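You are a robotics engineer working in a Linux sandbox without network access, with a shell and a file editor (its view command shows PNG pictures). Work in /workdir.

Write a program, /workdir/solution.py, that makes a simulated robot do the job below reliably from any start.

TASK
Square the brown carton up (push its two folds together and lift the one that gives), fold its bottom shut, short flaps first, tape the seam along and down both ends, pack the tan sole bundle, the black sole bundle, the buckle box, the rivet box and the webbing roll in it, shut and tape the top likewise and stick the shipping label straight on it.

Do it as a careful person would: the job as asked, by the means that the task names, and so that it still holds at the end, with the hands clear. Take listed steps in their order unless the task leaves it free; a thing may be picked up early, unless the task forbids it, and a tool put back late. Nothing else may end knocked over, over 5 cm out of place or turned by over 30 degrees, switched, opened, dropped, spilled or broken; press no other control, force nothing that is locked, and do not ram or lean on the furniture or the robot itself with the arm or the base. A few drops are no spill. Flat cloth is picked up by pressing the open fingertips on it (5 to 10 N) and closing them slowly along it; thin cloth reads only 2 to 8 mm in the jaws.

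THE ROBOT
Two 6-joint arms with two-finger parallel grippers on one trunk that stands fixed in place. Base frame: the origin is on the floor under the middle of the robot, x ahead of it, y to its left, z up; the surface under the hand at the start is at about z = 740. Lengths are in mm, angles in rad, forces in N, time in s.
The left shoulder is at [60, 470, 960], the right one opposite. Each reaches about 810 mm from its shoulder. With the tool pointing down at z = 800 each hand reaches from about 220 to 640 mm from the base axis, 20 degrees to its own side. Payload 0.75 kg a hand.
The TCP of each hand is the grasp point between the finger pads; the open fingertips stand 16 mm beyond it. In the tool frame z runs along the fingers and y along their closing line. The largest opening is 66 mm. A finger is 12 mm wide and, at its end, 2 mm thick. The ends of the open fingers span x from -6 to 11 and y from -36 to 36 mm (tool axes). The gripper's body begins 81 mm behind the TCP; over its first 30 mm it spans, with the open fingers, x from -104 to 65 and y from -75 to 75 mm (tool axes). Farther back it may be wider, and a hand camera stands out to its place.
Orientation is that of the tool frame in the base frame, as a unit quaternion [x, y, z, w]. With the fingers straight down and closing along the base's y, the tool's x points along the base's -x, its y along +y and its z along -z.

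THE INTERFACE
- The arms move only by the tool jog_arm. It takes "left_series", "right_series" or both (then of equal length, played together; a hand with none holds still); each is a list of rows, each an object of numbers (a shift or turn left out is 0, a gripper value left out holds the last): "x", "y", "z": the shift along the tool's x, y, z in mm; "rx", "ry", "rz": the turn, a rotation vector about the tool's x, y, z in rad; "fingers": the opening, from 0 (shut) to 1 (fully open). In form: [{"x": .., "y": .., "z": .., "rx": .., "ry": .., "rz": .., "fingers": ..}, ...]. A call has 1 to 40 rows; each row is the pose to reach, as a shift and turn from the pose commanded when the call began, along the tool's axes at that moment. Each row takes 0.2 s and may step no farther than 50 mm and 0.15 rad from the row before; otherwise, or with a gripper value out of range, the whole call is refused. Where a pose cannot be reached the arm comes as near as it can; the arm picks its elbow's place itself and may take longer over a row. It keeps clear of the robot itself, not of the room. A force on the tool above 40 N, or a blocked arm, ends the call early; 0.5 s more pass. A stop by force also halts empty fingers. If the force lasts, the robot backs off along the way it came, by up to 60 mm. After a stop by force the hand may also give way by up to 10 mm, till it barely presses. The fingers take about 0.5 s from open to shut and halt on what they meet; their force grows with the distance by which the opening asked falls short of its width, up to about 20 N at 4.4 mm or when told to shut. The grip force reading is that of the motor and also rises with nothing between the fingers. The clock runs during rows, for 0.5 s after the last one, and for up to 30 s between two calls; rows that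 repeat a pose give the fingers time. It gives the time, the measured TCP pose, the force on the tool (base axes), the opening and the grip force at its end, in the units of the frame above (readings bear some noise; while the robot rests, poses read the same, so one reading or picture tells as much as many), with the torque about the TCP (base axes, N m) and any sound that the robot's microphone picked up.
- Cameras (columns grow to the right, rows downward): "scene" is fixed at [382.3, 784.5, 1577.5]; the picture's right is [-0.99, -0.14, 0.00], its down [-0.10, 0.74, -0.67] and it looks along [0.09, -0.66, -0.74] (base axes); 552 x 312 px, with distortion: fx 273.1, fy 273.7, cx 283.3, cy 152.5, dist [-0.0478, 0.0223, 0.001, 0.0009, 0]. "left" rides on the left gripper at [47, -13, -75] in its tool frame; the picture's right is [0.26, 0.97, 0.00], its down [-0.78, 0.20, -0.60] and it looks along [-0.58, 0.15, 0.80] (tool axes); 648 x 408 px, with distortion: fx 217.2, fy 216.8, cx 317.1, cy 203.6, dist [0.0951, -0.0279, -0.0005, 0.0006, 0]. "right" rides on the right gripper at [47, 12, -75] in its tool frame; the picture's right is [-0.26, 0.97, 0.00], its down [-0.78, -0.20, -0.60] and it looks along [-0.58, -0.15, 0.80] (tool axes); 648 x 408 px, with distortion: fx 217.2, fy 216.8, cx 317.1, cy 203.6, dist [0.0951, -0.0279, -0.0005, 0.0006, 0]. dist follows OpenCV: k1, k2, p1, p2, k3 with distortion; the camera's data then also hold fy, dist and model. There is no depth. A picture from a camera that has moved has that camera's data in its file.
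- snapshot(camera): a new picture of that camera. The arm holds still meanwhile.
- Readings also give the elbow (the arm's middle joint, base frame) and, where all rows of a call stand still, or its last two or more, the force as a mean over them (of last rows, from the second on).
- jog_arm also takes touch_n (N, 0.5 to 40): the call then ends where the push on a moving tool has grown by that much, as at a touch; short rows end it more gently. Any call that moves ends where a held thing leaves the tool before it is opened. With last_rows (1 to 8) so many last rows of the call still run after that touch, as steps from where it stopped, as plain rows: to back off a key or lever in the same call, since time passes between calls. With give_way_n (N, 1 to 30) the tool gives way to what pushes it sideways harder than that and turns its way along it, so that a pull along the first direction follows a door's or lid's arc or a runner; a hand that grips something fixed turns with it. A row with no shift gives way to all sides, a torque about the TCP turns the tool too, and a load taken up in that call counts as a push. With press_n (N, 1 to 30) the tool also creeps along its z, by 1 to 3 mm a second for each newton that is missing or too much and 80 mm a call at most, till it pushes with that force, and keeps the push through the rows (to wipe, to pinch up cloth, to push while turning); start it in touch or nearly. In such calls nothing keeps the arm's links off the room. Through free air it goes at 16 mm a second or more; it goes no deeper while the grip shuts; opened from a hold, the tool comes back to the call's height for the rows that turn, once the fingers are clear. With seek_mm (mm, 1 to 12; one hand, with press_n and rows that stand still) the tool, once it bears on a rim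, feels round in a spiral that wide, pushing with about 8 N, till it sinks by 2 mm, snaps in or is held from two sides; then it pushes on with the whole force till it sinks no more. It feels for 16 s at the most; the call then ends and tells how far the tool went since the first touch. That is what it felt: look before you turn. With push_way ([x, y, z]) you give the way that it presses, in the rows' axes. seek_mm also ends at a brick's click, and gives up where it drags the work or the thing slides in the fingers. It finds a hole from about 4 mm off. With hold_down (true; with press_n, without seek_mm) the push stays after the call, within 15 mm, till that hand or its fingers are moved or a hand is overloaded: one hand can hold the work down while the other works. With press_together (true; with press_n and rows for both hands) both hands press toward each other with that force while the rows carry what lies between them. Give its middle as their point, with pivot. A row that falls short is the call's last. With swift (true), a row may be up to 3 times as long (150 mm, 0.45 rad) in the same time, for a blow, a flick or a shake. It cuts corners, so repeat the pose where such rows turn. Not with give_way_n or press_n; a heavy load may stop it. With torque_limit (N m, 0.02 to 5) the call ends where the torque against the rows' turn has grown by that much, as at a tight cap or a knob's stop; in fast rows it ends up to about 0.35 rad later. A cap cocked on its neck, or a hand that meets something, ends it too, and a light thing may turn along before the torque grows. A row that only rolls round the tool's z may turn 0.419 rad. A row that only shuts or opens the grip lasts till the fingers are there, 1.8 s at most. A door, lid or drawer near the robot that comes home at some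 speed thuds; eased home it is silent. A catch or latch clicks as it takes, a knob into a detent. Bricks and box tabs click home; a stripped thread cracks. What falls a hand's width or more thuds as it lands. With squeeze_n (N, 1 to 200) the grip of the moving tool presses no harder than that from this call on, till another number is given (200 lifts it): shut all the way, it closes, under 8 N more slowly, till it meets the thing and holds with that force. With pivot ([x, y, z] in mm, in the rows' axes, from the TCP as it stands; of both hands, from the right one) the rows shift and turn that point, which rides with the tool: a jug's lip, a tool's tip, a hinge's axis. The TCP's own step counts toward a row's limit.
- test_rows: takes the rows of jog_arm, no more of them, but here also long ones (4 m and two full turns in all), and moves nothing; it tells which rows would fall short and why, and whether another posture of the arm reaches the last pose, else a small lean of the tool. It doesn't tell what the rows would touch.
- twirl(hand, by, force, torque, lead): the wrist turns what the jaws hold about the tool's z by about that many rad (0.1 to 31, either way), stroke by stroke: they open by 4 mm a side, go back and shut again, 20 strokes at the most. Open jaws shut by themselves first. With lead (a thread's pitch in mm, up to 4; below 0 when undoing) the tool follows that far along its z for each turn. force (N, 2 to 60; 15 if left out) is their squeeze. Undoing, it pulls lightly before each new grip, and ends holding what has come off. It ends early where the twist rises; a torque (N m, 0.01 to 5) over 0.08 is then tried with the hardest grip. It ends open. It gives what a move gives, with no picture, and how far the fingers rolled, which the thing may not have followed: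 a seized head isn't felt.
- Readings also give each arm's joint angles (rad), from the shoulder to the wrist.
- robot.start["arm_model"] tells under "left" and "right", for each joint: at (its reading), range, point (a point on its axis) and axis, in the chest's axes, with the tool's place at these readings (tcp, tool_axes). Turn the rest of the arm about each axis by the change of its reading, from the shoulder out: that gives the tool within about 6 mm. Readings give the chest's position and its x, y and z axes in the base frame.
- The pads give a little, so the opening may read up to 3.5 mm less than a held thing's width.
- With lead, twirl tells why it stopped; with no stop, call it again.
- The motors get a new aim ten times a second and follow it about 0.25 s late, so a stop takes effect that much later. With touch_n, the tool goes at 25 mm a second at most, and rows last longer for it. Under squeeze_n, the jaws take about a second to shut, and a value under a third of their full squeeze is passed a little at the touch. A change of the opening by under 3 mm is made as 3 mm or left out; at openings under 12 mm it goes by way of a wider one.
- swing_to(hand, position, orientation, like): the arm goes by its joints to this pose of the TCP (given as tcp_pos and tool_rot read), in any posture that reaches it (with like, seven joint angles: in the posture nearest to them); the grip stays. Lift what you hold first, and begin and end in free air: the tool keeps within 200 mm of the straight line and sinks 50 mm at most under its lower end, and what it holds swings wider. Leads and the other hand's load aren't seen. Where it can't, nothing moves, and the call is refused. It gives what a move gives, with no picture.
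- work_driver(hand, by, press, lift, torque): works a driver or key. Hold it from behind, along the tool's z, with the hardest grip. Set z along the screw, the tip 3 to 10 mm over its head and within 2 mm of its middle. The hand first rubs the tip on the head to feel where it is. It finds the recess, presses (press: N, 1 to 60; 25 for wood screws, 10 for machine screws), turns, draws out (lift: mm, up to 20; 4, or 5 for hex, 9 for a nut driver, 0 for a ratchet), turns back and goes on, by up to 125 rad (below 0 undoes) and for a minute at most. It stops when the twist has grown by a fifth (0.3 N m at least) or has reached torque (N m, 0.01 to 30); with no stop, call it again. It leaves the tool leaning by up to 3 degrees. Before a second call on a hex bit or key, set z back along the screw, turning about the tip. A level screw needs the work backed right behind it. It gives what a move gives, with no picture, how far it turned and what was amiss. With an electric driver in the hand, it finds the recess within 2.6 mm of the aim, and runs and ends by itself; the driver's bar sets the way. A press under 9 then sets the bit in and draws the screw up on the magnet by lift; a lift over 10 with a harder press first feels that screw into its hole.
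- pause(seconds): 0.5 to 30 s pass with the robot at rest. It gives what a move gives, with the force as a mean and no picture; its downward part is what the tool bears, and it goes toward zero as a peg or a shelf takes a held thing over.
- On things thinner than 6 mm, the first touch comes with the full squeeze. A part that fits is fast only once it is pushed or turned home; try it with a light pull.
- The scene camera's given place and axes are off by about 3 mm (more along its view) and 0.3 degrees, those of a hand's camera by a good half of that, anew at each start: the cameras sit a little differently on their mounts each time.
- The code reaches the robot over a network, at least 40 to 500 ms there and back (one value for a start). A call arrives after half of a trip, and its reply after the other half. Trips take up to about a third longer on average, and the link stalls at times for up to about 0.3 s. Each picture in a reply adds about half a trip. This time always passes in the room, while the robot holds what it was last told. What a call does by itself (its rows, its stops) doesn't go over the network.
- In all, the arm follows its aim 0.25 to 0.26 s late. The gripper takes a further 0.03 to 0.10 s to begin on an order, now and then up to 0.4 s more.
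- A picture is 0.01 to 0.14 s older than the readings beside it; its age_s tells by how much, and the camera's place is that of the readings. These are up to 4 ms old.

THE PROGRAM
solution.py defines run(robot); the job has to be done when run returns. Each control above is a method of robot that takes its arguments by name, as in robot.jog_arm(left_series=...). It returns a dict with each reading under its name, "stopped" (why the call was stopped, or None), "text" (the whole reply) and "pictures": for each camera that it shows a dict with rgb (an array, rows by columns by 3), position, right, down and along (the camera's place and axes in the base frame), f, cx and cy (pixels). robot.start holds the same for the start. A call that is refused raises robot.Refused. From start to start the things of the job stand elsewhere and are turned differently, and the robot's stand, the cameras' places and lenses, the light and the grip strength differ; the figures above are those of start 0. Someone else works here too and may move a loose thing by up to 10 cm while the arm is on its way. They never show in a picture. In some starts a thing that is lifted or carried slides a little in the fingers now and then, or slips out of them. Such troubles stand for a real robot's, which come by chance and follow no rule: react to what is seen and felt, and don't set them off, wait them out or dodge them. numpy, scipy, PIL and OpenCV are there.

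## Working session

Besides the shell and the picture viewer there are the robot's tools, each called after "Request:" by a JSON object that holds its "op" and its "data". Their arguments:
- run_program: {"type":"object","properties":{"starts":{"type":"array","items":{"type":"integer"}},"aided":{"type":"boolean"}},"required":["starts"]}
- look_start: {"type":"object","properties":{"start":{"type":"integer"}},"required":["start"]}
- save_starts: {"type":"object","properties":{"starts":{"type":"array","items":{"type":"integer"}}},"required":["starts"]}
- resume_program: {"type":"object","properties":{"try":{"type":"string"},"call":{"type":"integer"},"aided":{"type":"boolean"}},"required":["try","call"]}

Start 0 reads:
t: 0.0
left_tcp_pos: [372.1, 189.9, 1007.7]
left_tool_rot: [0.001, 1.0, 0.007, -0.008]
left_wrist_force: [0.2, -0.1, 0.4]
left_wrist_torque: [0.0, -0.04, 0.01]
left_grip_width: 66.0
left_gripper_force: 0.0
left_joint angles: [0.731, 0.227, 0.0, 1.45, 0.0, 1.487, 0.728]
left_elbow: [153.1, 386.0, 1238.9]
right_tcp_pos: [268.6, -107.3, 1059.2]
right_tool_rot: [-0.002, 1.0, -0.009, -0.005]
right_wrist_force: [0.4, -0.4, -0.1]
right_wrist_torque: [-0.01, -0.01, 0.0]
right_grip_width: 66.0
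right_gripper_force: 0.2
right_joint angles: [1.049, 0.218, 0.0, 1.288, 0.0, 1.655, 1.044]
right_elbow: [121.0, -363.1, 1240.1]
chest position: [-0.1, 0.1, 960.0]
chest axes: [[1.0, 0.0, 0.0], [0.0, 1.0, 0.0], [0.0, 0.0, 1.0]]
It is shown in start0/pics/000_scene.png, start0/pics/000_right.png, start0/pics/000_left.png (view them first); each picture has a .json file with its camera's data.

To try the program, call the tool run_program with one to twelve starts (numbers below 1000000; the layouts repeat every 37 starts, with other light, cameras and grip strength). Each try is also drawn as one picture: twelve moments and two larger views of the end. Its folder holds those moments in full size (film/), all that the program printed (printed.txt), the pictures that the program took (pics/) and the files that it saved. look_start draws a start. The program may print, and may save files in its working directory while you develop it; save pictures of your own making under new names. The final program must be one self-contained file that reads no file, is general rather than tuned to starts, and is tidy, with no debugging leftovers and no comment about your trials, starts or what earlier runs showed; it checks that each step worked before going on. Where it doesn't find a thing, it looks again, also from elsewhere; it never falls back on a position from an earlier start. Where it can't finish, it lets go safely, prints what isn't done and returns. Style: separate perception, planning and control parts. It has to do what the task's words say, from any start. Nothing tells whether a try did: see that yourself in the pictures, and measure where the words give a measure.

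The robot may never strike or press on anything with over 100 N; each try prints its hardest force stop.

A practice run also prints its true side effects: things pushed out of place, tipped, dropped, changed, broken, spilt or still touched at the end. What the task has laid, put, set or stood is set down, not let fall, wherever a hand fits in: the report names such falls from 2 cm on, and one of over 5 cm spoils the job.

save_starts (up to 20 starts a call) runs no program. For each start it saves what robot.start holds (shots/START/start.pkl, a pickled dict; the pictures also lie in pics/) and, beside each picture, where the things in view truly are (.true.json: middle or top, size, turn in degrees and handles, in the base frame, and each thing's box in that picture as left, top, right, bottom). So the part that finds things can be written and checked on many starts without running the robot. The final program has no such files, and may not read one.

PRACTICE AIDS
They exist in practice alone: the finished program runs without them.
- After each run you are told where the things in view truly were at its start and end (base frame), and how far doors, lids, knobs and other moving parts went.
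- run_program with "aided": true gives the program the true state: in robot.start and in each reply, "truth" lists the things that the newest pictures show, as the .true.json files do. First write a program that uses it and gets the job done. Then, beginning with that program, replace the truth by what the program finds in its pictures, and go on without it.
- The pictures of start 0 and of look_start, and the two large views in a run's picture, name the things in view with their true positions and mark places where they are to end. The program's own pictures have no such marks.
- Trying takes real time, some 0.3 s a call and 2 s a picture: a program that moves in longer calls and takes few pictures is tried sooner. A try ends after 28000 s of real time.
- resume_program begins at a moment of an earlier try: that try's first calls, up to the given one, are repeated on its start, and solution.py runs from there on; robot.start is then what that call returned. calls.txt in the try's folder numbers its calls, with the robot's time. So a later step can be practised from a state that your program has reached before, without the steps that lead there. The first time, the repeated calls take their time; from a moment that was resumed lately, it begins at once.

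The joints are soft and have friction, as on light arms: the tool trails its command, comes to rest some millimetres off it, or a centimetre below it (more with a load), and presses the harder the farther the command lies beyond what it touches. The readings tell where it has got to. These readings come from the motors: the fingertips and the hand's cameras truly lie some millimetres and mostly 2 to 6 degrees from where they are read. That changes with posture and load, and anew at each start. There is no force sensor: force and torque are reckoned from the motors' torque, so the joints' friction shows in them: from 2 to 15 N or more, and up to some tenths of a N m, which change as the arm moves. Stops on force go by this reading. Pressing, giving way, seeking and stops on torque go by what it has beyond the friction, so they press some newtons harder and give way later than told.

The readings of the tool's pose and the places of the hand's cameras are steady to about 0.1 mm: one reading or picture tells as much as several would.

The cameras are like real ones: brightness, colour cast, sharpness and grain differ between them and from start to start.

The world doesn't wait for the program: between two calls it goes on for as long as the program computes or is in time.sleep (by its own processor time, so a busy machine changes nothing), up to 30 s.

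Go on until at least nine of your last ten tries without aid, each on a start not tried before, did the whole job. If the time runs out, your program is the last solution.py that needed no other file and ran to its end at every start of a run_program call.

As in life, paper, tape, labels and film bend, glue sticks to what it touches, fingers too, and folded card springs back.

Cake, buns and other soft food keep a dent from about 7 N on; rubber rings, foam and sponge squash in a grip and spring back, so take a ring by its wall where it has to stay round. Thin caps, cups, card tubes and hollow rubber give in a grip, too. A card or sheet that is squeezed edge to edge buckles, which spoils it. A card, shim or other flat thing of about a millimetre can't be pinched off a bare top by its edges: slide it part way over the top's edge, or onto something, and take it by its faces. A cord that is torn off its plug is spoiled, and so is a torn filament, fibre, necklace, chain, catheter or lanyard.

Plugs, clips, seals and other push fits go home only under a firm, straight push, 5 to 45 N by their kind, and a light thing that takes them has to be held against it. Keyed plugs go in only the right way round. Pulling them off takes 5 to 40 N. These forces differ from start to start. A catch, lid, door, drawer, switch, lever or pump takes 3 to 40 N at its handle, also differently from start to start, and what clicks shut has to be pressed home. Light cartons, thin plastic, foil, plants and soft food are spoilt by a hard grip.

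```bash
cd /workdir; ls -laR . | head -50; cat start0/pics/*.json; nproc; free -g; python3 --version
```

```text
.:
total 16
drwxr-xr-x  4 agent agent 4096 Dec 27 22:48 .
drwxr-xr-x 22 root  root  4096 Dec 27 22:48 ..
drwxr-xr-x  2 agent agent 4096 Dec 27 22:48 pics
drwxr-xr-x  3 agent agent 4096 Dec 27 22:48 start0

./pics:
total 8
drwxr-xr-x 2 agent agent 4096 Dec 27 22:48 .
drwxr-xr-x 4 agent agent 4096 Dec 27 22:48 ..

./start0:
total 12
drwxr-xr-x 3 agent agent 4096 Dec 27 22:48 .
drwxr-xr-x 4 agent agent 4096 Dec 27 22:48 ..
drwxr-xr-x 2 agent agent 4096 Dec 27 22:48 pics

./start0/pics:
total 912
drwxr-xr-x 2 agent agent   4096 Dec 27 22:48 .
drwxr-xr-x 3 agent agent   4096 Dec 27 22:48 ..
-rw-r--r-- 1 agent agent    274 Jan  1  1970 000_left.json
-rw-r--r-- 1 agent agent 334475 Jan  1  1970 000_left.png
-rw-r--r-- 1 agent agent    277 Jan  1  1970 000_right.json
-rw-r--r-- 1 agent agent 336887 Jan  1  1970 000_right.png
-rw-r--r-- 1 agent agent    274 Jan  1  1970 000_scene.json
-rw-r--r-- 1 agent agent 235275 Jan  1  1970 000_scene.png
{"position": [326.2, 176.0, 1083.7], "right": [-0.2533, 0.9673, 0.0161], "down": [0.7851, 0.1957, 0.5876], "along": [0.5652, 0.1615, -0.809], "f": 217.2, "cx": 317.1, "cy": 203.6, "fy": 216.8, "dist": [0.0951, -0.0279, -0.0005, 0.0006, 0], "model": "radial", "age_s": 0.043}{"position": [221.9, -94.4, 1134.6], "right": [0.2519, 0.9675, -0.0207], "down": [0.7817, -0.1909, 0.5937], "along": [0.5705, -0.1657, -0.8044], "f": 217.2, "cx": 317.1, "cy": 203.6, "fy": 216.8, "dist": [0.0951, -0.0279, -0.0005, 0.0006, 0], "model": "radial", "age_s": 0.046}{"position": [382.3, 784.5, 1577.5], "right": [-0.9902, -0.1397, 0.0], "down": [-0.1039, 0.7362, -0.6688], "along": [0.0934, -0.6622, -0.7435], "f": 273.1, "cx": 283.3, "cy": 152.5, "fy":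 273.7, "dist": [-0.0478, 0.0223, 0.001, 0.0009, 0], "model": "radial", "age_s": 0.023}2
               total        used        free      shared  buff/cache   available
Mem:               3           0           3           0           0           3
Swap:              0           0           0
Python 3.13.15
```

View /workdir/start0/pics/000_scene.png

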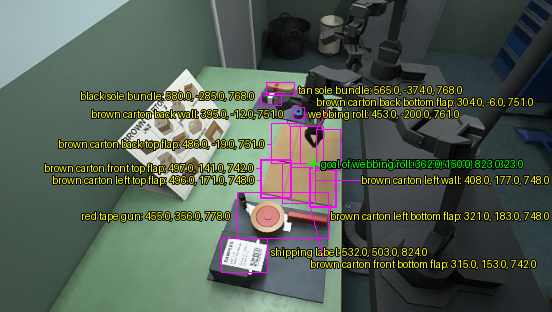

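View /workdir/start0/pics/000_right.png

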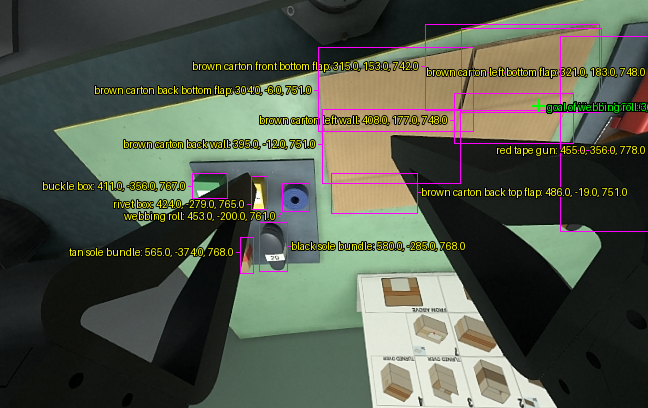

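View /workdir/start0/pics/000_left.png

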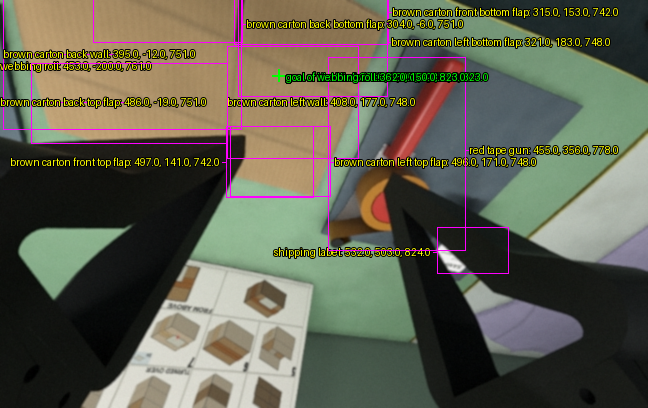

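Request:
{"op": "save_starts", "data": {"starts": [0,1,2,3,4,5,6,7,8,9,10,11,12,13,14,15,16,17,18,19]}}

```text
shots/0: start.pkl, pics/000_scene.true.json, pics/000_right.true.json, pics/000_left.true.json
shots/1: start.pkl, pics/000_scene.true.json, pics/000_right.true.json, pics/000_left.true.json
shots/2: start.pkl, pics/000_scene.true.json, pics/000_right.true.json, pics/000_left.true.json
shots/3: start.pkl, pics/000_scene.true.json, pics/000_right.true.json, pics/000_left.true.json
shots/4: start.pkl, pics/000_scene.true.json, pics/000_right.true.json, pics/000_left.true.json
shots/5: start.pkl, pics/000_scene.true.json, pics/000_right.true.json, pics/000_left.true.json
shots/6: start.pkl, pics/000_scene.true.json, pics/000_right.true.json, pics/000_left.true.json
shots/7: start.pkl, pics/000_scene.true.json, pics/000_right.true.json, pics/000_left.true.json
shots/8: start.pkl, pics/000_scene.true.json, pics/000_right.true.json, pics/000_left.true.json
shots/9: start.pkl, pics/000_scene.true.json, pics/000_right.true.json, pics/000_left.true.json
shots/10: start.pkl, pics/000_scene.true.json, pics/000_right.true.json, pics/000_left.true.json
shots/11: start.pkl, pics/000_scene.true.json, pics/000_right.true.json, pics/000_left.true.json
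shots/12: start.pkl, pics/000_scene.true.json, pics/000_right.true.json, pics/000_left.true.json
shots/13: start.pkl, pics/000_scene.true.json, pics/000_right.true.json, pics/000_left.true.json
shots/14: start.pkl, pics/000_scene.true.json, pics/000_right.true.json, pics/000_left.true.json
shots/15: start.pkl, pics/000_scene.true.json, pics/000_right.true.json, pics/000_left.true.json
shots/16: start.pkl, pics/000_scene.true.json, pics/000_right.true.json, pics/000_left.true.json
shots/17: start.pkl, pics/000_scene.true.json, pics/000_right.true.json, pics/000_left.true.json
shots/18: start.pkl, pics/000_scene.true.json, pics/000_right.true.json, pics/000_left.true.json
shots/19: start.pkl, pics/000_scene.true.json, pics/000_right.true.json, pics/000_left.true.json
```

Request:
{"op": "look_start", "data": {"start": 1}}

```text
t: 0.0
left_tcp_pos: [270.8, 103.2, 1068.3]
left_tool_rot: [0.002, 1.0, 0.01, -0.005]
left_wrist_force: [0.0, 0.2, 0.4]
left_wrist_torque: [0.01, -0.02, 0.02]
left_grip_width: 66.1
left_gripper_force: 0.1
left_joint angles: [1.049, 0.241, 0.0, 1.227, 0.0, 1.695, 1.045]
left_elbow: [123.9, 357.9, 1236.9]
right_tcp_pos: [359.7, -212.3, 1018.2]
right_tool_rot: [-0.003, 1.0, -0.006, -0.008]
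right_wrist_force: [-0.2, 0.4, 0.5]
right_wrist_torque: [0.0, 0.0, 0.01]
right_grip_width: 66.1
right_gripper_force: 0.2
right_joint angles: [0.71, 0.14, 0.0, 1.534, 0.0, 1.487, 0.703]
right_elbow: [136.1, -404.1, 1249.0]
chest position: [0.1, 0.0, 960.1]
chest axes: [[1.0, 0.0004, 0.0], [-0.0004, 1.0, 0.0], [0.0, 0.0, 1.0]]
pictures: runs/002_start1/pics/000_scene.png, runs/002_start1/pics/000_right.png, runs/002_start1/pics/000_left.png
```

```bash
cd /workdir; ls -R shots/0 runs; cat shots/0/pics/000_scene.true.json; echo; python3 -c "
import pickle
d=pickle.load(open('shots/0/start.pkl','rb'))
for k,v in d.items():
    if k=='pictures':
        for c,p in v.items(): print(c,{a:(b if a!='rgb' else b.shape) for a,b in p.items()})
    else: print(k,v)
"; pip list 2>/dev/null
```

```text
runs:
002_start1

runs/002_start1:
pics

runs/002_start1/pics:
000_left.json
000_left.png
000_right.json
000_right.png
000_scene.json
000_scene.png

shots/0:
pics
start.pkl

shots/0/pics:
000_left.json
000_left.png
000_left.true.json
000_right.json
000_right.png
000_right.true.json
000_scene.json
000_scene.png
000_scene.true.json
{"time_s": 0.0, "things": [{"name": "tan sole bundle", "centre": [565.0, -374.0, 768.0], "size": [54.0, 142.0, 38.0], "yaw": 83.0, "tilt": 0, "foot_top_z": [749.0, 787.0], "box": [266, 82, 294, 95]}, {"name": "brown carton inside", "top": [362.0, 150.0, 823.0], "size": [208.0, 148.0], "yaw": -94.0}, {"name": "black sole bundle", "centre": [580.0, -285.0, 768.0], "size": [49.0, 129.0, 38.0], "yaw": 83.0, "tilt": 0, "foot_top_z": [749.0, 787.0], "box": [261, 92, 281, 105]}, {"name": "buckle box", "centre": [411.0, -356.0, 767.0], "size": [48.0, 75.0, 36.0], "yaw": 76.0, "tilt": 0, "foot_top_z": [749.0, 785.0]}, {"name": "rivet box", "centre": [424.0, -279.0, 765.0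], "size": [42.0, 60.0, 32.0], "yaw": 76.0, "tilt": 0, "foot_top_z": [749.0, 781.0]}, {"name": "webbing roll", "centre": [453.0, -200.0, 761.0], "size": [54.0, 54.0, 25.0], "yaw": 80.0, "tilt": 0, "foot_top_z": [749.0, 774.0], "box": [293, 107, 304, 119]}, {"name": "shipping label", "centre": [532.0, 503.0, 824.0], "size": [76.0, 114.0, 0.0], "yaw": -92.0, "tilt": 0, "foot_top_z": [823.0, 825.0], "box": [221, 238, 267, 272]}, {"name": "brown carton left wall", "centre": [408.0, 177.0, 748.0], "moves": "turns", "axis": [-1.0, 0.07, 0.0], "pivot": [403.0, 97.0, 749.0], "now": 2.0, "shut_open": [90.0, 0.0], "box": [282, 163, 315, 203]}, {"name": "brown carton left bottom flap", "centre": [321.0, 183.0, 748.0], "handles": [[287.0, 160.0, 749.0]], "moves": "turns", "axis": [-0.07, -1.0, 0.03], "pivot": [362.0, 180.0, 748.0], "now": 0.0, "shut_open": [90.0, 0.0], "box": [309, 168, 335, 206]}, {"name": "brown carton front bottom flap", "centre": [315.0, 153.0, 742.0], "handles": [[285.0, 191.0, 742.0]], "moves": "turns", "axis": [0.07, 1.0, 0.0], "pivot": [356.0, 151.0, 742.0], "now": 0.0, "shut_open": [90.0, 0.0], "box": [310, 167, 336, 207]}, {"name": "brown carton left top flap", "centre": [496.0, 171.0, 748.0], "handles": [[528.0, 169.0, 748.0]], "moves": "turns", "axis": [0.07, 1.0, -0.03], "pivot": [455.0, 174.0, 748.0], "now": 0.0, "shut_open": [90.0, 0.0], "box": [261, 160, 291, 197]}, {"name": "brown carton front top flap", "centre": [497.0, 141.0, 742.0], "handles": [[530.0, 139.0, 742.0]], "moves": "turns", "axis": [-0.07, -1.0, 0.0], "pivot": [457.0, 144.0, 742.0], "now": 0.0, "shut_open": [90.0, 0.0], "box": [260, 159, 290, 198]}, {"name": "red tape gun", "centre": [455.0, 356.0, 778.0], "size": [307.0, 125.0, 58.0], "yaw": -2.0, "tilt": 0, "foot_top_z": [749.0, 807.0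], "handles": [[361.0, 343.0, 778.0]], "box": [237, 192, 328, 238]}, {"name": "brown carton back bottom flap", "centre": [304.0, -6.0, 751.0], "handles": [[270.0, -39.0, 751.0]], "moves": "turns", "axis": [-0.07, -1.0, 0.0], "pivot": [345.0, -9.0, 751.0], "now": 0.0, "shut_open": [90.0, 0.0], "box": [316, 129, 340, 170]}, {"name": "brown carton back wall", "centre": [395.0, -12.0, 751.0], "moves": "turns", "axis": [-1.0, 0.07, 0.0], "pivot": [388.0, -122.0, 749.0], "now": 178.0, "shut_open": [90.0, 0.0], "box": [290, 126, 323, 167]}, {"name": "brown carton back top flap", "centre": [486.0, -19.0, 751.0], "handles": [[519.0, -21.0, 751.0]], "moves": "turns", "axis": [0.07, 1.0, 0.0], "pivot": [446.0, -16.0, 751.0], "now": 0.0, "shut_open": [90.0, 0.0], "box": [271, 123, 300, 163]}]}
stopped None
text t: 0.0
left_tcp_pos: [372.1, 189.9, 1007.7]
left_tool_rot: [0.001, 1.0, 0.007, -0.008]
left_wrist_force: [0.2, -0.1, 0.4]
left_wrist_torque: [0.0, -0.04, 0.01]
left_grip_width: 66.0
left_gripper_force: 0.0
left_joint angles: [0.731, 0.227, 0.0, 1.45, 0.0, 1.487, 0.728]
left_elbow: [153.1, 386.0, 1238.9]
right_tcp_pos: [268.6, -107.3, 1059.2]
right_tool_rot: [-0.002, 1.0, -0.009, -0.005]
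right_wrist_force: [0.4, -0.4, -0.1]
right_wrist_torque: [-0.01, -0.01, 0.0]
right_grip_width: 66.0
right_gripper_force: 0.2
right_joint angles: [1.049, 0.218, 0.0, 1.288, 0.0, 1.655, 1.044]
right_elbow: [121.0, -363.1, 1240.1]
chest position: [-0.1, 0.1, 960.0]
chest axes: [[1.0, 0.0, 0.0], [0.0, 1.0, 0.0], [0.0, 0.0, 1.0]]
t 0.0
left_tcp_pos [372.1, 189.9, 1007.7]
left_tool_rot [0.001, 1.0, 0.007, -0.008]
left_wrist_force [0.2, -0.1, 0.4]
left_wrist_torque [0.0, -0.04, 0.01]
left_grip_width 66.0
left_gripper_force 0.0
left_joint angles [0.731, 0.227, 0.0, 1.45, 0.0, 1.487, 0.728]
left_elbow [153.1, 386.0, 1238.9]
right_tcp_pos [268.6, -107.3, 1059.2]
right_tool_rot [-0.002, 1.0, -0.009, -0.005]
right_wrist_force [0.4, -0.4, -0.1]
right_wrist_torque [-0.01, -0.01, 0.0]
right_grip_width 66.0
right_gripper_force 0.2
right_joint angles [1.049, 0.218, 0.0, 1.288, 0.0, 1.655, 1.044]
right_elbow [121.0, -363.1, 1240.1]
chest position [-0.1, 0.1, 960.0]
chest axes [[1.0, 0.0, 0.0], [0.0, 1.0, 0.0], [0.0, 0.0, 1.0]]
scene {'position': array([ 382.3,  784.5, 1577.5]), 'right': array([-0.9902, -0.1397,  0.    ]), 'down': array([-0.1039,  0.7362, -0.6688]), 'along': array([ 0.0934, -0.6622, -0.7435]), 'f': 273.1, 'cx': 283.3, 'cy': 152.5, 'fy': 273.7, 'dist': array([-0.0478,  0.0223,  0.001 ,  0.0009,  0.    ]), 'model': 'radial', 'age_s': 0.023, 'rgb': (312, 552, 3)}
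right {'position': array([ 221.9,  -94.4, 1134.6]), 'right': array([ 0.2519,  0.9675, -0.0207]), 'down': array([ 0.7817, -0.1909,  0.5937]), 'along': array([ 0.5705, -0.1657, -0.8044]), 'f': 217.2, 'cx': 317.1, 'cy': 203.6, 'fy': 216.8, 'dist': array([ 0.0951, -0.0279, -0.0005,  0.0006,  0.    ]), 'model': 'radial', 'age_s': 0.046, 'rgb': (408, 648, 3)}
left {'position': array([ 326.2,  176. , 1083.7]), 'right': array([-0.2533,  0.9673,  0.0161]), 'down': array([0.7851, 0.1957, 0.5876]), 'along': array([ 0.5652,  0.1615, -0.809 ]), 'f': 217.2, 'cx': 317.1, 'cy': 203.6, 'fy': 216.8, 'dist': array([ 0.0951, -0.0279, -0.0005,  0.0006,  0.    ]), 'model': 'radial', 'age_s': 0.043, 'rgb': (408, 648, 3)}
arm_model {'left': {'at': [0.73147, 0.22672, 0.0, 1.45002, 0.00052, 1.48737, 0.72815], 'range': [[-3.05433, 3.05433], [-1.81514, 1.22173], [0.0, 0.0], [0.03491, 3.10669], [-3.05433, 3.05433], [-1.8326, 2.19911], [-3.05433, 3.05433]], 'point': [[60.0, 470.0, -48.0], [60.0, 470.0, 0.0], [60.0, 470.0, 0.0], [153.4, 386.2, 278.9], [301.4, 253.4, 257.8], [375.4, 186.9, 247.3], [373.6, 188.5, 142.5]], 'axis': [[0.0, 0.0, -1.0], [0.668, 0.7442, 0.0], [0.0, 0.0, 0.0], [0.668, 0.7442, 0.0], [-0.74, 0.6642, 0.1056], [0.6679, 0.7442, -0.0005], [0.017, -0.0146, 0.9997]], 'slides': [False, False, False, False, False, False, False], 'tcp': [372.0, 189.9, 47.6], 'tool_axes': [[-0.9999, 0.0023, 0.0163], [0.0026, 0.9999, 0.0146], [-0.0162, 0.0146, -0.9998]]}, 'right': {'at': [1.04877, 0.21852, 0.0, 1.28875, 0.00035, 1.65492, 1.04406], 'range': [[-3.05433, 3.05433], [-1.81514, 1.22173], [0.0, 0.0], [0.03491, 3.10669], [-3.05433, 3.05433], [-1.8326, 2.19911], [-3.05433, 3.05433]], 'point': [[60.0, -470.0, -48.1], [60.0, -470.0, 0.0], [60.0, -470.0, 0.0], [121.4, -363.2, 280.0], [220.9, -190.2, 292.7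], [270.7, -103.7, 299.0], [269.6, -105.6, 194.3]], 'axis': [[0.0, 0.0, 1.0], [-0.8668, 0.4986, 0.0], [0.0, 0.0, 0.0], [-0.8668, 0.4986, 0.0], [0.4976, 0.8651, 0.0636], [-0.8669, 0.4986, 0.0004], [-0.0106, -0.0176, -0.9998]], 'slides': [False, False, False, False, False, False, False], 'tcp': [268.6, -107.2, 99.3], 'tool_axes': [[-0.9999, -0.004, 0.0098], [-0.0042, 0.9998, -0.0175], [-0.0098, -0.0176, -0.9998]]}}
```

```bash
cd /workdir; mkdir -p v; python3 -c "
import cv2, numpy as np
im=cv2.imread('shots/0/pics/000_scene.png')
c=im[40:312,100:380]
cv2.imwrite('v/a.png',cv2.resize(c,None,fx=4,fy=4,interpolation=cv2.INTER_CUBIC))
ims=[cv2.imread(f'shots/{i}/pics/000_scene.png') for i in range(12)]
cv2.imwrite('v/b.png',np.vstack([np.hstack(ims[i*3:i*3+3]) for i in range(4)]))
"; python3 -c "import scipy, cv2, numpy, PIL; print(scipy.__version__, cv2.__version__, numpy.__version__)"; python3 -c "import matplotlib" ; python3 -c "import mujoco"; which gcc g++
```

```text
1.16.1 4.12.0 2.3.5Traceback (most recent call last):
  File "<string>", line 1, in <module>
    import matplotlib
ModuleNotFoundError: No module named 'matplotlib'
which: no gcc in (/usr/local/sbin:/usr/local/bin:/usr/sbin:/usr/bin:/sbin:/bin)
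which: no g++ in (/usr/local/sbin:/usr/local/bin:/usr/sbin:/usr/bin:/sbin:/bin)
```

View /workdir/v/a.png

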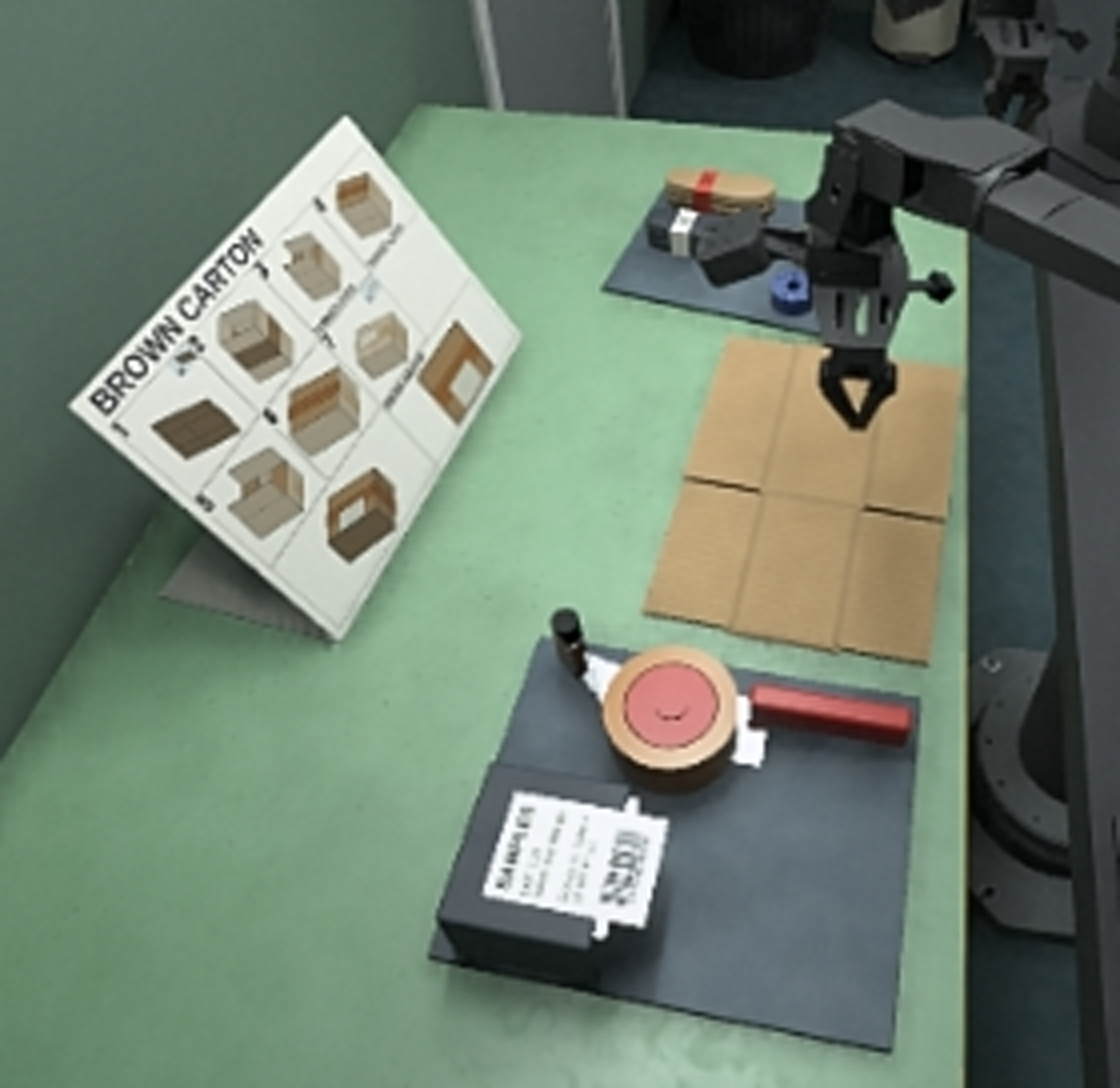

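View /workdir/v/b.png

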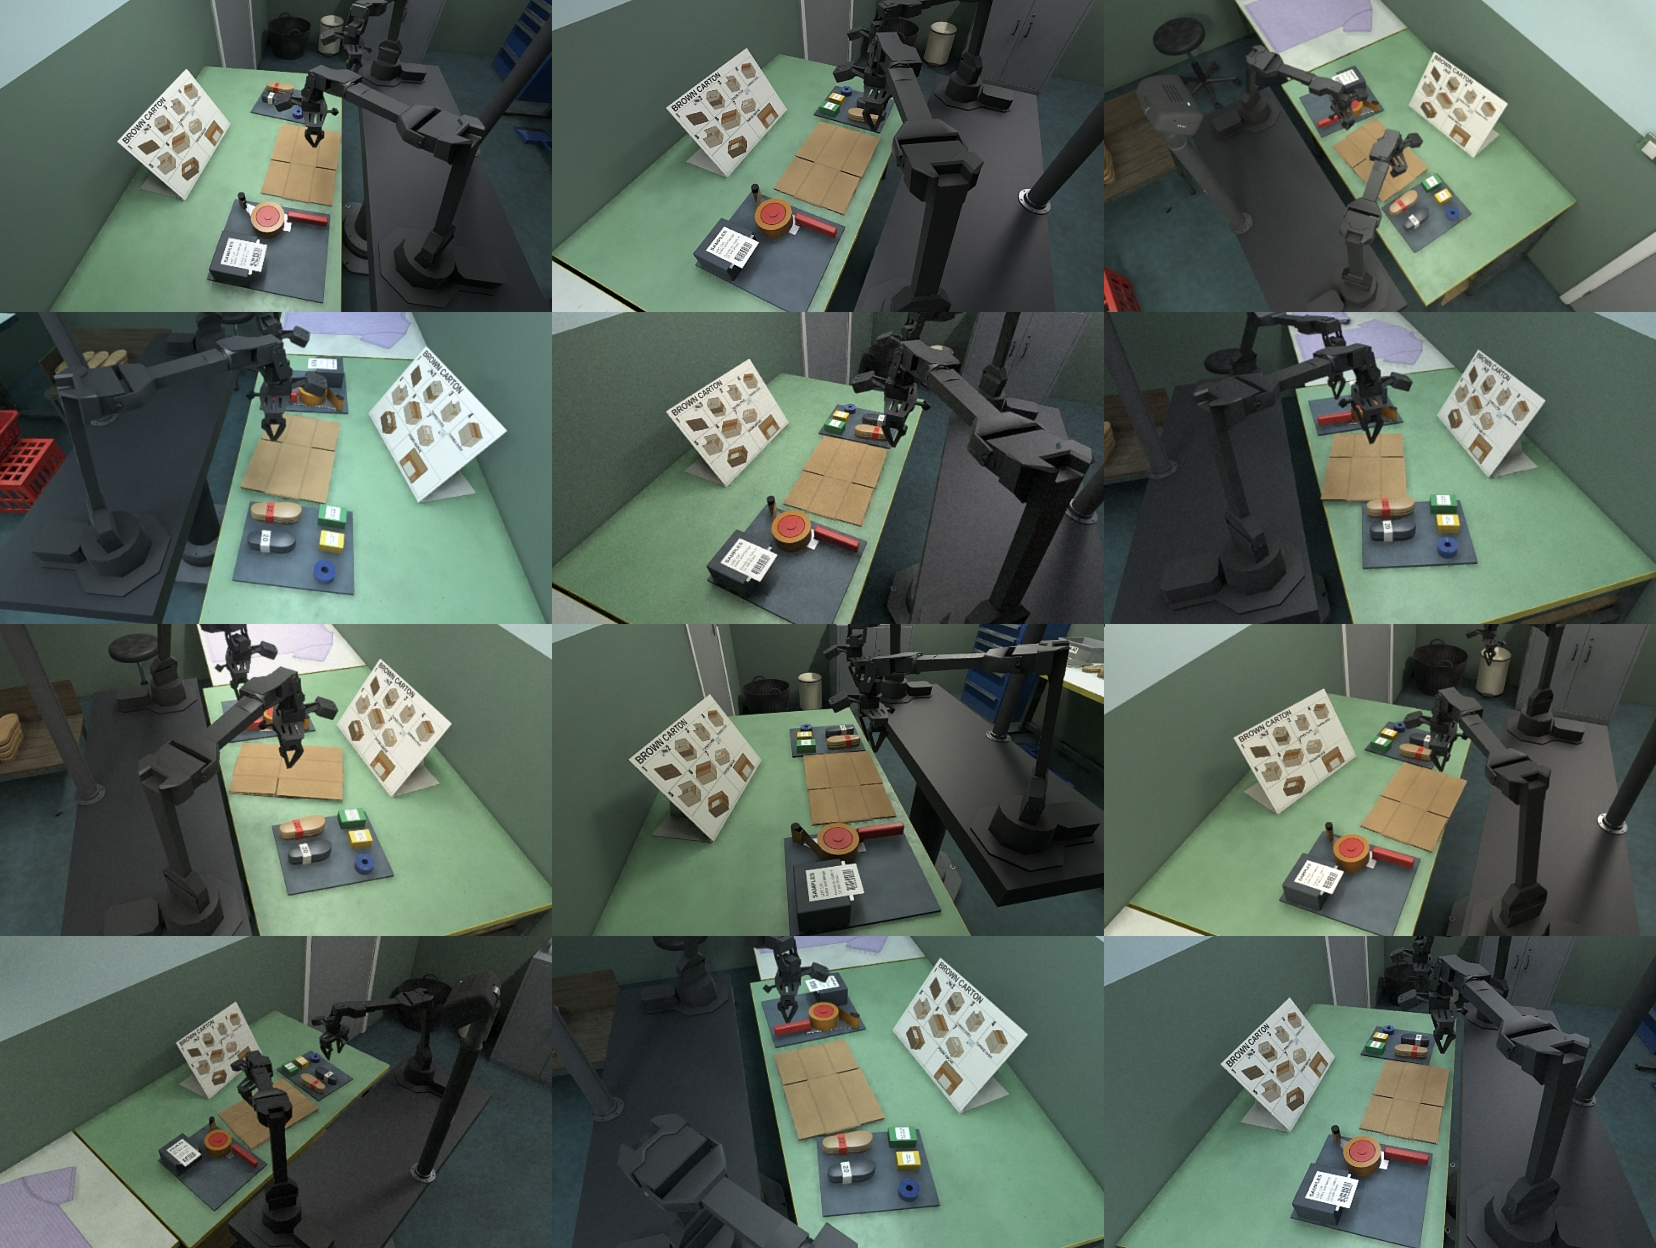

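Request:
{"op": "save_starts", "data": {"starts": [20,21,22,23,24,25,26,27,28,29,30,31,32,33,34,35,36]}}

```text
shots/20: start.pkl, pics/000_scene.true.json, pics/000_right.true.json, pics/000_left.true.json
shots/21: start.pkl, pics/000_scene.true.json, pics/000_right.true.json, pics/000_left.true.json
shots/22: start.pkl, pics/000_scene.true.json, pics/000_right.true.json, pics/000_left.true.json
shots/23: start.pkl, pics/000_scene.true.json, pics/000_right.true.json, pics/000_left.true.json
shots/24: start.pkl, pics/000_scene.true.json, pics/000_right.true.json, pics/000_left.true.json
shots/25: start.pkl, pics/000_scene.true.json, pics/000_right.true.json, pics/000_left.true.json
shots/26: start.pkl, pics/000_scene.true.json, pics/000_right.true.json, pics/000_left.true.json
shots/27: start.pkl, pics/000_scene.true.json, pics/000_right.true.json, pics/000_left.true.json
shots/28: start.pkl, pics/000_scene.true.json, pics/000_right.true.json, pics/000_left.true.json
shots/29: start.pkl, pics/000_scene.true.json, pics/000_right.true.json, pics/000_left.true.json
shots/30: start.pkl, pics/000_scene.true.json, pics/000_right.true.json, pics/000_left.true.json
shots/31: start.pkl, pics/000_scene.true.json, pics/000_right.true.json, pics/000_left.true.json
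shots/32: start.pkl, pics/000_scene.true.json, pics/000_right.true.json, pics/000_left.true.json
shots/33: start.pkl, pics/000_scene.true.json, pics/000_right.true.json, pics/000_left.true.json
shots/34: start.pkl, pics/000_scene.true.json, pics/000_right.true.json, pics/000_left.true.json
shots/35: start.pkl, pics/000_scene.true.json, pics/000_right.true.json, pics/000_left.true.json
shots/36: start.pkl, pics/000_scene.true.json, pics/000_right.true.json, pics/000_left.true.json
```

```bash
cd /workdir; cat > truthutil.py <<'E'
import json,glob,pickle
def things(s):
    T={}
    for c in ('scene','left','right'):
        for t in json.load(open(f'shots/{s}/pics/000_{c}.true.json'))['things']:
            T.setdefault(t['name'],t)
    return T
E
python3 -c "
from truthutil import *
for s in range(37):
    T=things(s)
    d=pickle.load(open(f'shots/{s}/start.pkl','rb'))
    def g(n,k):
        return T[n].get(k) if n in T else None
    print(s,'in',g('brown carton inside','top'),g('brown carton inside','size'),g('brown carton inside','yaw'),'| lw',g('brown carton left wall','pivot'),'bw',g('brown carton back wall','pivot'),'gun',g('red tape gun','centre'),g('red tape gun','yaw'),'lab',g('shipping label','centre'),g('shipping label','yaw'),'cam',d['pictures']['scene']['position'].round())
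names=set()
for s in range(37): names|=set(things(s))
print(names)
"
```

```text
0 in [362.0, 150.0, 823.0] [208.0, 148.0] -94.0 | lw [403.0, 97.0, 749.0] bw [388.0, -122.0, 749.0] gun [455.0, 356.0, 778.0] -2.0 lab [532.0, 503.0, 824.0] -92.0 cam [ 382.  784. 1578.]
1 in [395.0, 100.0, 823.0] [208.0, 148.0] -90.0 | lw [440.0, 50.0, 749.0] bw [440.0, -170.0, 749.0] gun None None lab [525.0, 460.0, 824.0] -90.0 cam [ 141.  683. 1546.]
2 in [388.0, 87.0, 823.0] [208.0, 148.0] -83.0 | lw [439.0, 43.0, 749.0] bw [467.0, -175.0, 749.0] gun [438.0, 310.0, 778.0] -4.0 lab [519.0, 455.0, 824.0] -94.0 cam [ -47. -834. 2322.]
3 in [408.0, 59.0, 823.0] [208.0, 148.0] -99.0 | lw [444.0, 3.0, 749.0] bw [410.0, -215.0, 749.0] gun None None lab [525.0, 410.0, 824.0] -90.0 cam [ 466. -794. 1535.]
4 in [450.0, 99.0, 823.0] [208.0, 148.0] -88.0 | lw [497.0, 51.0, 749.0] bw [505.0, -169.0, 749.0] gun [494.0, 308.0, 778.0] -2.0 lab [571.0, 454.0, 824.0] -92.0 cam [ 239.  737. 1484.]
5 in [401.0, 59.0, 823.0] [208.0, 148.0] -106.0 | lw [430.0, -1.0, 749.0] bw [369.0, -212.0, 749.0] gun None None lab [525.0, 410.0, 824.0] -90.0 cam [  181. -1107.  1587.]
6 in [337.0, 33.0, 823.0] [208.0, 148.0] -21.0 | lw [400.0, 57.0, 749.0] bw [605.0, -21.0, 749.0] gun None None lab [494.0, 457.0, 824.0] -92.0 cam [ 138. -964. 1717.]
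7 in [368.0, 152.0, 823.0] [208.0, 148.0] -92.0 | lw [412.0, 101.0, 749.0] bw [405.0, -119.0, 749.0] gun [454.0, 360.0, 778.0] 0.0 lab [525.0, 510.0, 824.0] -90.0 cam [ 596.  887. 1385.]
8 in [387.0, 96.0, 823.0] [208.0, 148.0] -97.0 | lw [425.0, 41.0, 749.0] bw [398.0, -178.0, 749.0] gun [507.0, 312.0, 778.0] -1.0 lab [582.0, 460.0, 824.0] -91.0 cam [ 200. 1031. 1755.]
9 in [455.0, 167.0, 823.0] [208.0, 148.0] -100.0 | lw [491.0, 110.0, 749.0] bw [454.0, -107.0, 749.0] gun [454.0, 360.0, 778.0] 0.0 lab [525.0, 510.0, 824.0] -90.0 cam [-408.  993. 2051.]
10 in [373.0, 99.0, 823.0] [208.0, 148.0] -87.0 | lw [420.0, 51.0, 749.0] bw [432.0, -169.0, 749.0] gun None None lab [516.0, 463.0, 824.0] -87.0 cam [ 239. -841. 1711.]
11 in [319.0, 96.0, 823.0] [208.0, 148.0] -93.0 | lw [361.0, 44.0, 749.0] bw [350.0, -176.0, 749.0] gun None None lab [490.0, 457.0, 824.0] -91.0 cam [ 277.  782. 1504.]
12 in [363.0, 58.0, 823.0] [208.0, 148.0] -92.0 | lw [406.0, 7.0, 749.0] bw [398.0, -213.0, 749.0] gun None None lab [493.0, 410.0, 824.0] -88.0 cam [  63.  682. 1470.]
13 in [381.0, 64.0, 823.0] [208.0, 148.0] -93.0 | lw [423.0, 12.0, 749.0] bw None gun [455.0, 262.0, 778.0] -2.0 lab [532.0, 409.0, 824.0] -92.0 cam [  51. -526. 1612.]
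14 in [398.0, 200.0, 823.0] [208.0, 148.0] -91.0 | lw [442.0, 149.0, 749.0] bw [439.0, -71.0, 749.0] gun [473.0, 408.0, 778.0] -2.0 lab [550.0, 555.0, 824.0] -92.0 cam [ 442.  912. 1482.]
15 in [388.0, 94.0, 823.0] [208.0, 148.0] -83.0 | lw [439.0, 50.0, 749.0] bw [464.0, -169.0, 749.0] gun None None lab [495.0, 457.0, 824.0] -90.0 cam [ 149.  743. 1488.]
16 in [426.0, 141.0, 823.0] [208.0, 148.0] -82.0 | lw [478.0, 97.0, 749.0] bw [508.0, -120.0, 749.0] gun [504.0, 360.0, 778.0] 0.0 lab [575.0, 510.0, 824.0] -90.0 cam [ 304.  794. 1547.]
17 in [438.0, 63.0, 823.0] [208.0, 148.0] -96.0 | lw [476.0, 8.0, 749.0] bw [452.0, -210.0, 749.0] gun [493.0, 257.0, 778.0] 1.0 lab [561.0, 408.0, 824.0] -89.0 cam [ 312. -992. 2073.]
18 in [461.0, 152.0, 823.0] [208.0, 148.0] -100.0 | lw [496.0, 96.0, 749.0] bw [459.0, -121.0, 749.0] gun [553.0, 361.0, 778.0] 0.0 lab [625.0, 510.0, 824.0] -90.0 cam [ 373. -882. 1691.]
19 in [325.0, 5.0, 823.0] [208.0, 148.0] -91.0 | lw [369.0, -46.0, 749.0] bw [367.0, -266.0, 749.0] gun [411.0, 206.0, 778.0] -1.0 lab [485.0, 354.0, 824.0] -91.0 cam [ 461.  626. 1550.]
20 in [333.0, 46.0, 823.0] [208.0, 148.0] -87.0 | lw [381.0, -1.0, 749.0] bw [394.0, -221.0, 749.0] gun [427.0, 262.0, 778.0] -2.0 lab [503.0, 410.0, 824.0] -92.0 cam [ 164. -724. 1475.]
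21 in [344.0, 131.0, 823.0] [208.0, 148.0] -94.0 | lw [385.0, 78.0, 749.0] bw None gun None None lab [526.0, 506.0, 824.0] -89.0 cam [-566.  933. 2024.]
22 in [439.0, 65.0, 823.0] [208.0, 148.0] -96.0 | lw None bw [454.0, -208.0, 749.0] gun None None lab [575.0, 410.0, 824.0] -90.0 cam [ 320.  607. 1599.]
23 in [422.0, 157.0, 823.0] [208.0, 148.0] -85.0 | lw [471.0, 111.0, 749.0] bw [488.0, -108.0, 749.0] gun [454.0, 360.0, 778.0] 0.0 lab [525.0, 510.0, 824.0] -90.0 cam [ 356.  856. 1464.]
24 in [409.0, 24.0, 823.0] [208.0, 148.0] -87.0 | lw [456.0, -24.0, 749.0] bw [466.0, -244.0, 749.0] gun [504.0, 260.0, 778.0] 0.0 lab [575.0, 410.0, 824.0] -90.0 cam [ 510.  587. 1658.]
25 in [383.0, 83.0, 823.0] [208.0, 148.0] -74.0 | lw [439.0, 47.0, 749.0] bw [499.0, -165.0, 749.0] gun None None lab [521.0, 457.0, 824.0] -91.0 cam [ 362.  821. 1426.]
26 in [415.0, 86.0, 823.0] [208.0, 148.0] -80.0 | lw [468.0, 45.0, 749.0] bw [508.0, -171.0, 749.0] gun [504.0, 310.0, 778.0] 0.0 lab [575.0, 460.0, 824.0] -90.0 cam [ 256.  756. 1564.]
27 in [427.0, 95.0, 823.0] [208.0, 148.0] -93.0 | lw [469.0, 43.0, 749.0] bw [458.0, -176.0, 749.0] gun None None lab [595.0, 449.0, 824.0] -96.0 cam [ 351.  676. 1604.]
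28 in [395.0, 150.0, 823.0] [208.0, 148.0] -90.0 | lw [440.0, 100.0, 749.0] bw [440.0, -120.0, 749.0] gun [455.0, 356.0, 778.0] 4.0 lab [517.0, 510.0, 824.0] -86.0 cam [ 503.  925. 1371.]
29 in [341.0, 111.0, 823.0] [208.0, 148.0] -89.0 | lw None bw [390.0, -158.0, 749.0] gun None None lab [525.0, 460.0, 824.0] -90.0 cam [ 112. -572. 1549.]
30 in [366.0, 6.0, 823.0] [208.0, 148.0] -86.0 | lw [414.0, -41.0, 749.0] bw [430.0, -260.0, 749.0] gun [454.0, 210.0, 778.0] 0.0 lab [525.0, 360.0, 824.0] -90.0 cam [ 232.  624. 1536.]
31 in [322.0, -31.0, 823.0] [208.0, 148.0] -89.0 | lw [367.0, -80.0, 749.0] bw [371.0, -300.0, 749.0] gun [419.0, 209.0, 778.0] 2.0 lab [486.0, 360.0, 824.0] -88.0 cam [   35. -1331.  2000.]
32 in [395.0, 0.0, 823.0] [208.0, 148.0] -90.0 | lw [440.0, -50.0, 749.0] bw None gun [454.0, 210.0, 778.0] 0.0 lab [525.0, 360.0, 824.0] -90.0 cam [ 164.  634. 1500.]
33 in [354.0, 138.0, 823.0] [208.0, 148.0] -96.0 | lw [393.0, 84.0, 749.0] bw [370.0, -135.0, 749.0] gun [490.0, 360.0, 778.0] 5.0 lab [549.0, 515.0, 824.0] -85.0 cam [  57.  739. 1568.]
34 in [384.0, 49.0, 823.0] [208.0, 148.0] -91.0 | lw [428.0, -2.0, 749.0] bw [424.0, -222.0, 749.0] gun [417.0, 257.0, 778.0] -2.0 lab [493.0, 405.0, 824.0] -92.0 cam [  112. -1295.  1993.]
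35 in [443.0, 19.0, 823.0] [208.0, 148.0] -96.0 | lw None bw [457.0, -255.0, 749.0] gun None None lab [525.0, 360.0, 824.0] -90.0 cam [ 215.  466. 1661.]
36 in [395.0, 100.0, 823.0] [208.0, 148.0] -90.0 | lw [440.0, 50.0, 749.0] bw [440.0, -170.0, 749.0] gun [457.0, 312.0, 778.0] -5.0 lab [541.0, 454.0, 824.0] -95.0 cam [ 220.  790. 1438.]
{'brown carton left wall', 'brown carton right wall', 'rivet box', 'shipping label', 'brown carton left bottom flap', 'buckle box', 'tan sole bundle', 'brown carton inside', 'brown carton front bottom flap', 'brown carton back top flap', 'brown carton right top flap', 'brown carton right bottom flap', 'webbing roll', 'tape and label board', 'brown carton front top flap', 'brown carton back wall', 'brown carton', 'black sole bundle', 'sample board', 'red tape gun', 'brown carton back bottom flap', 'brown carton left top flap'}
```

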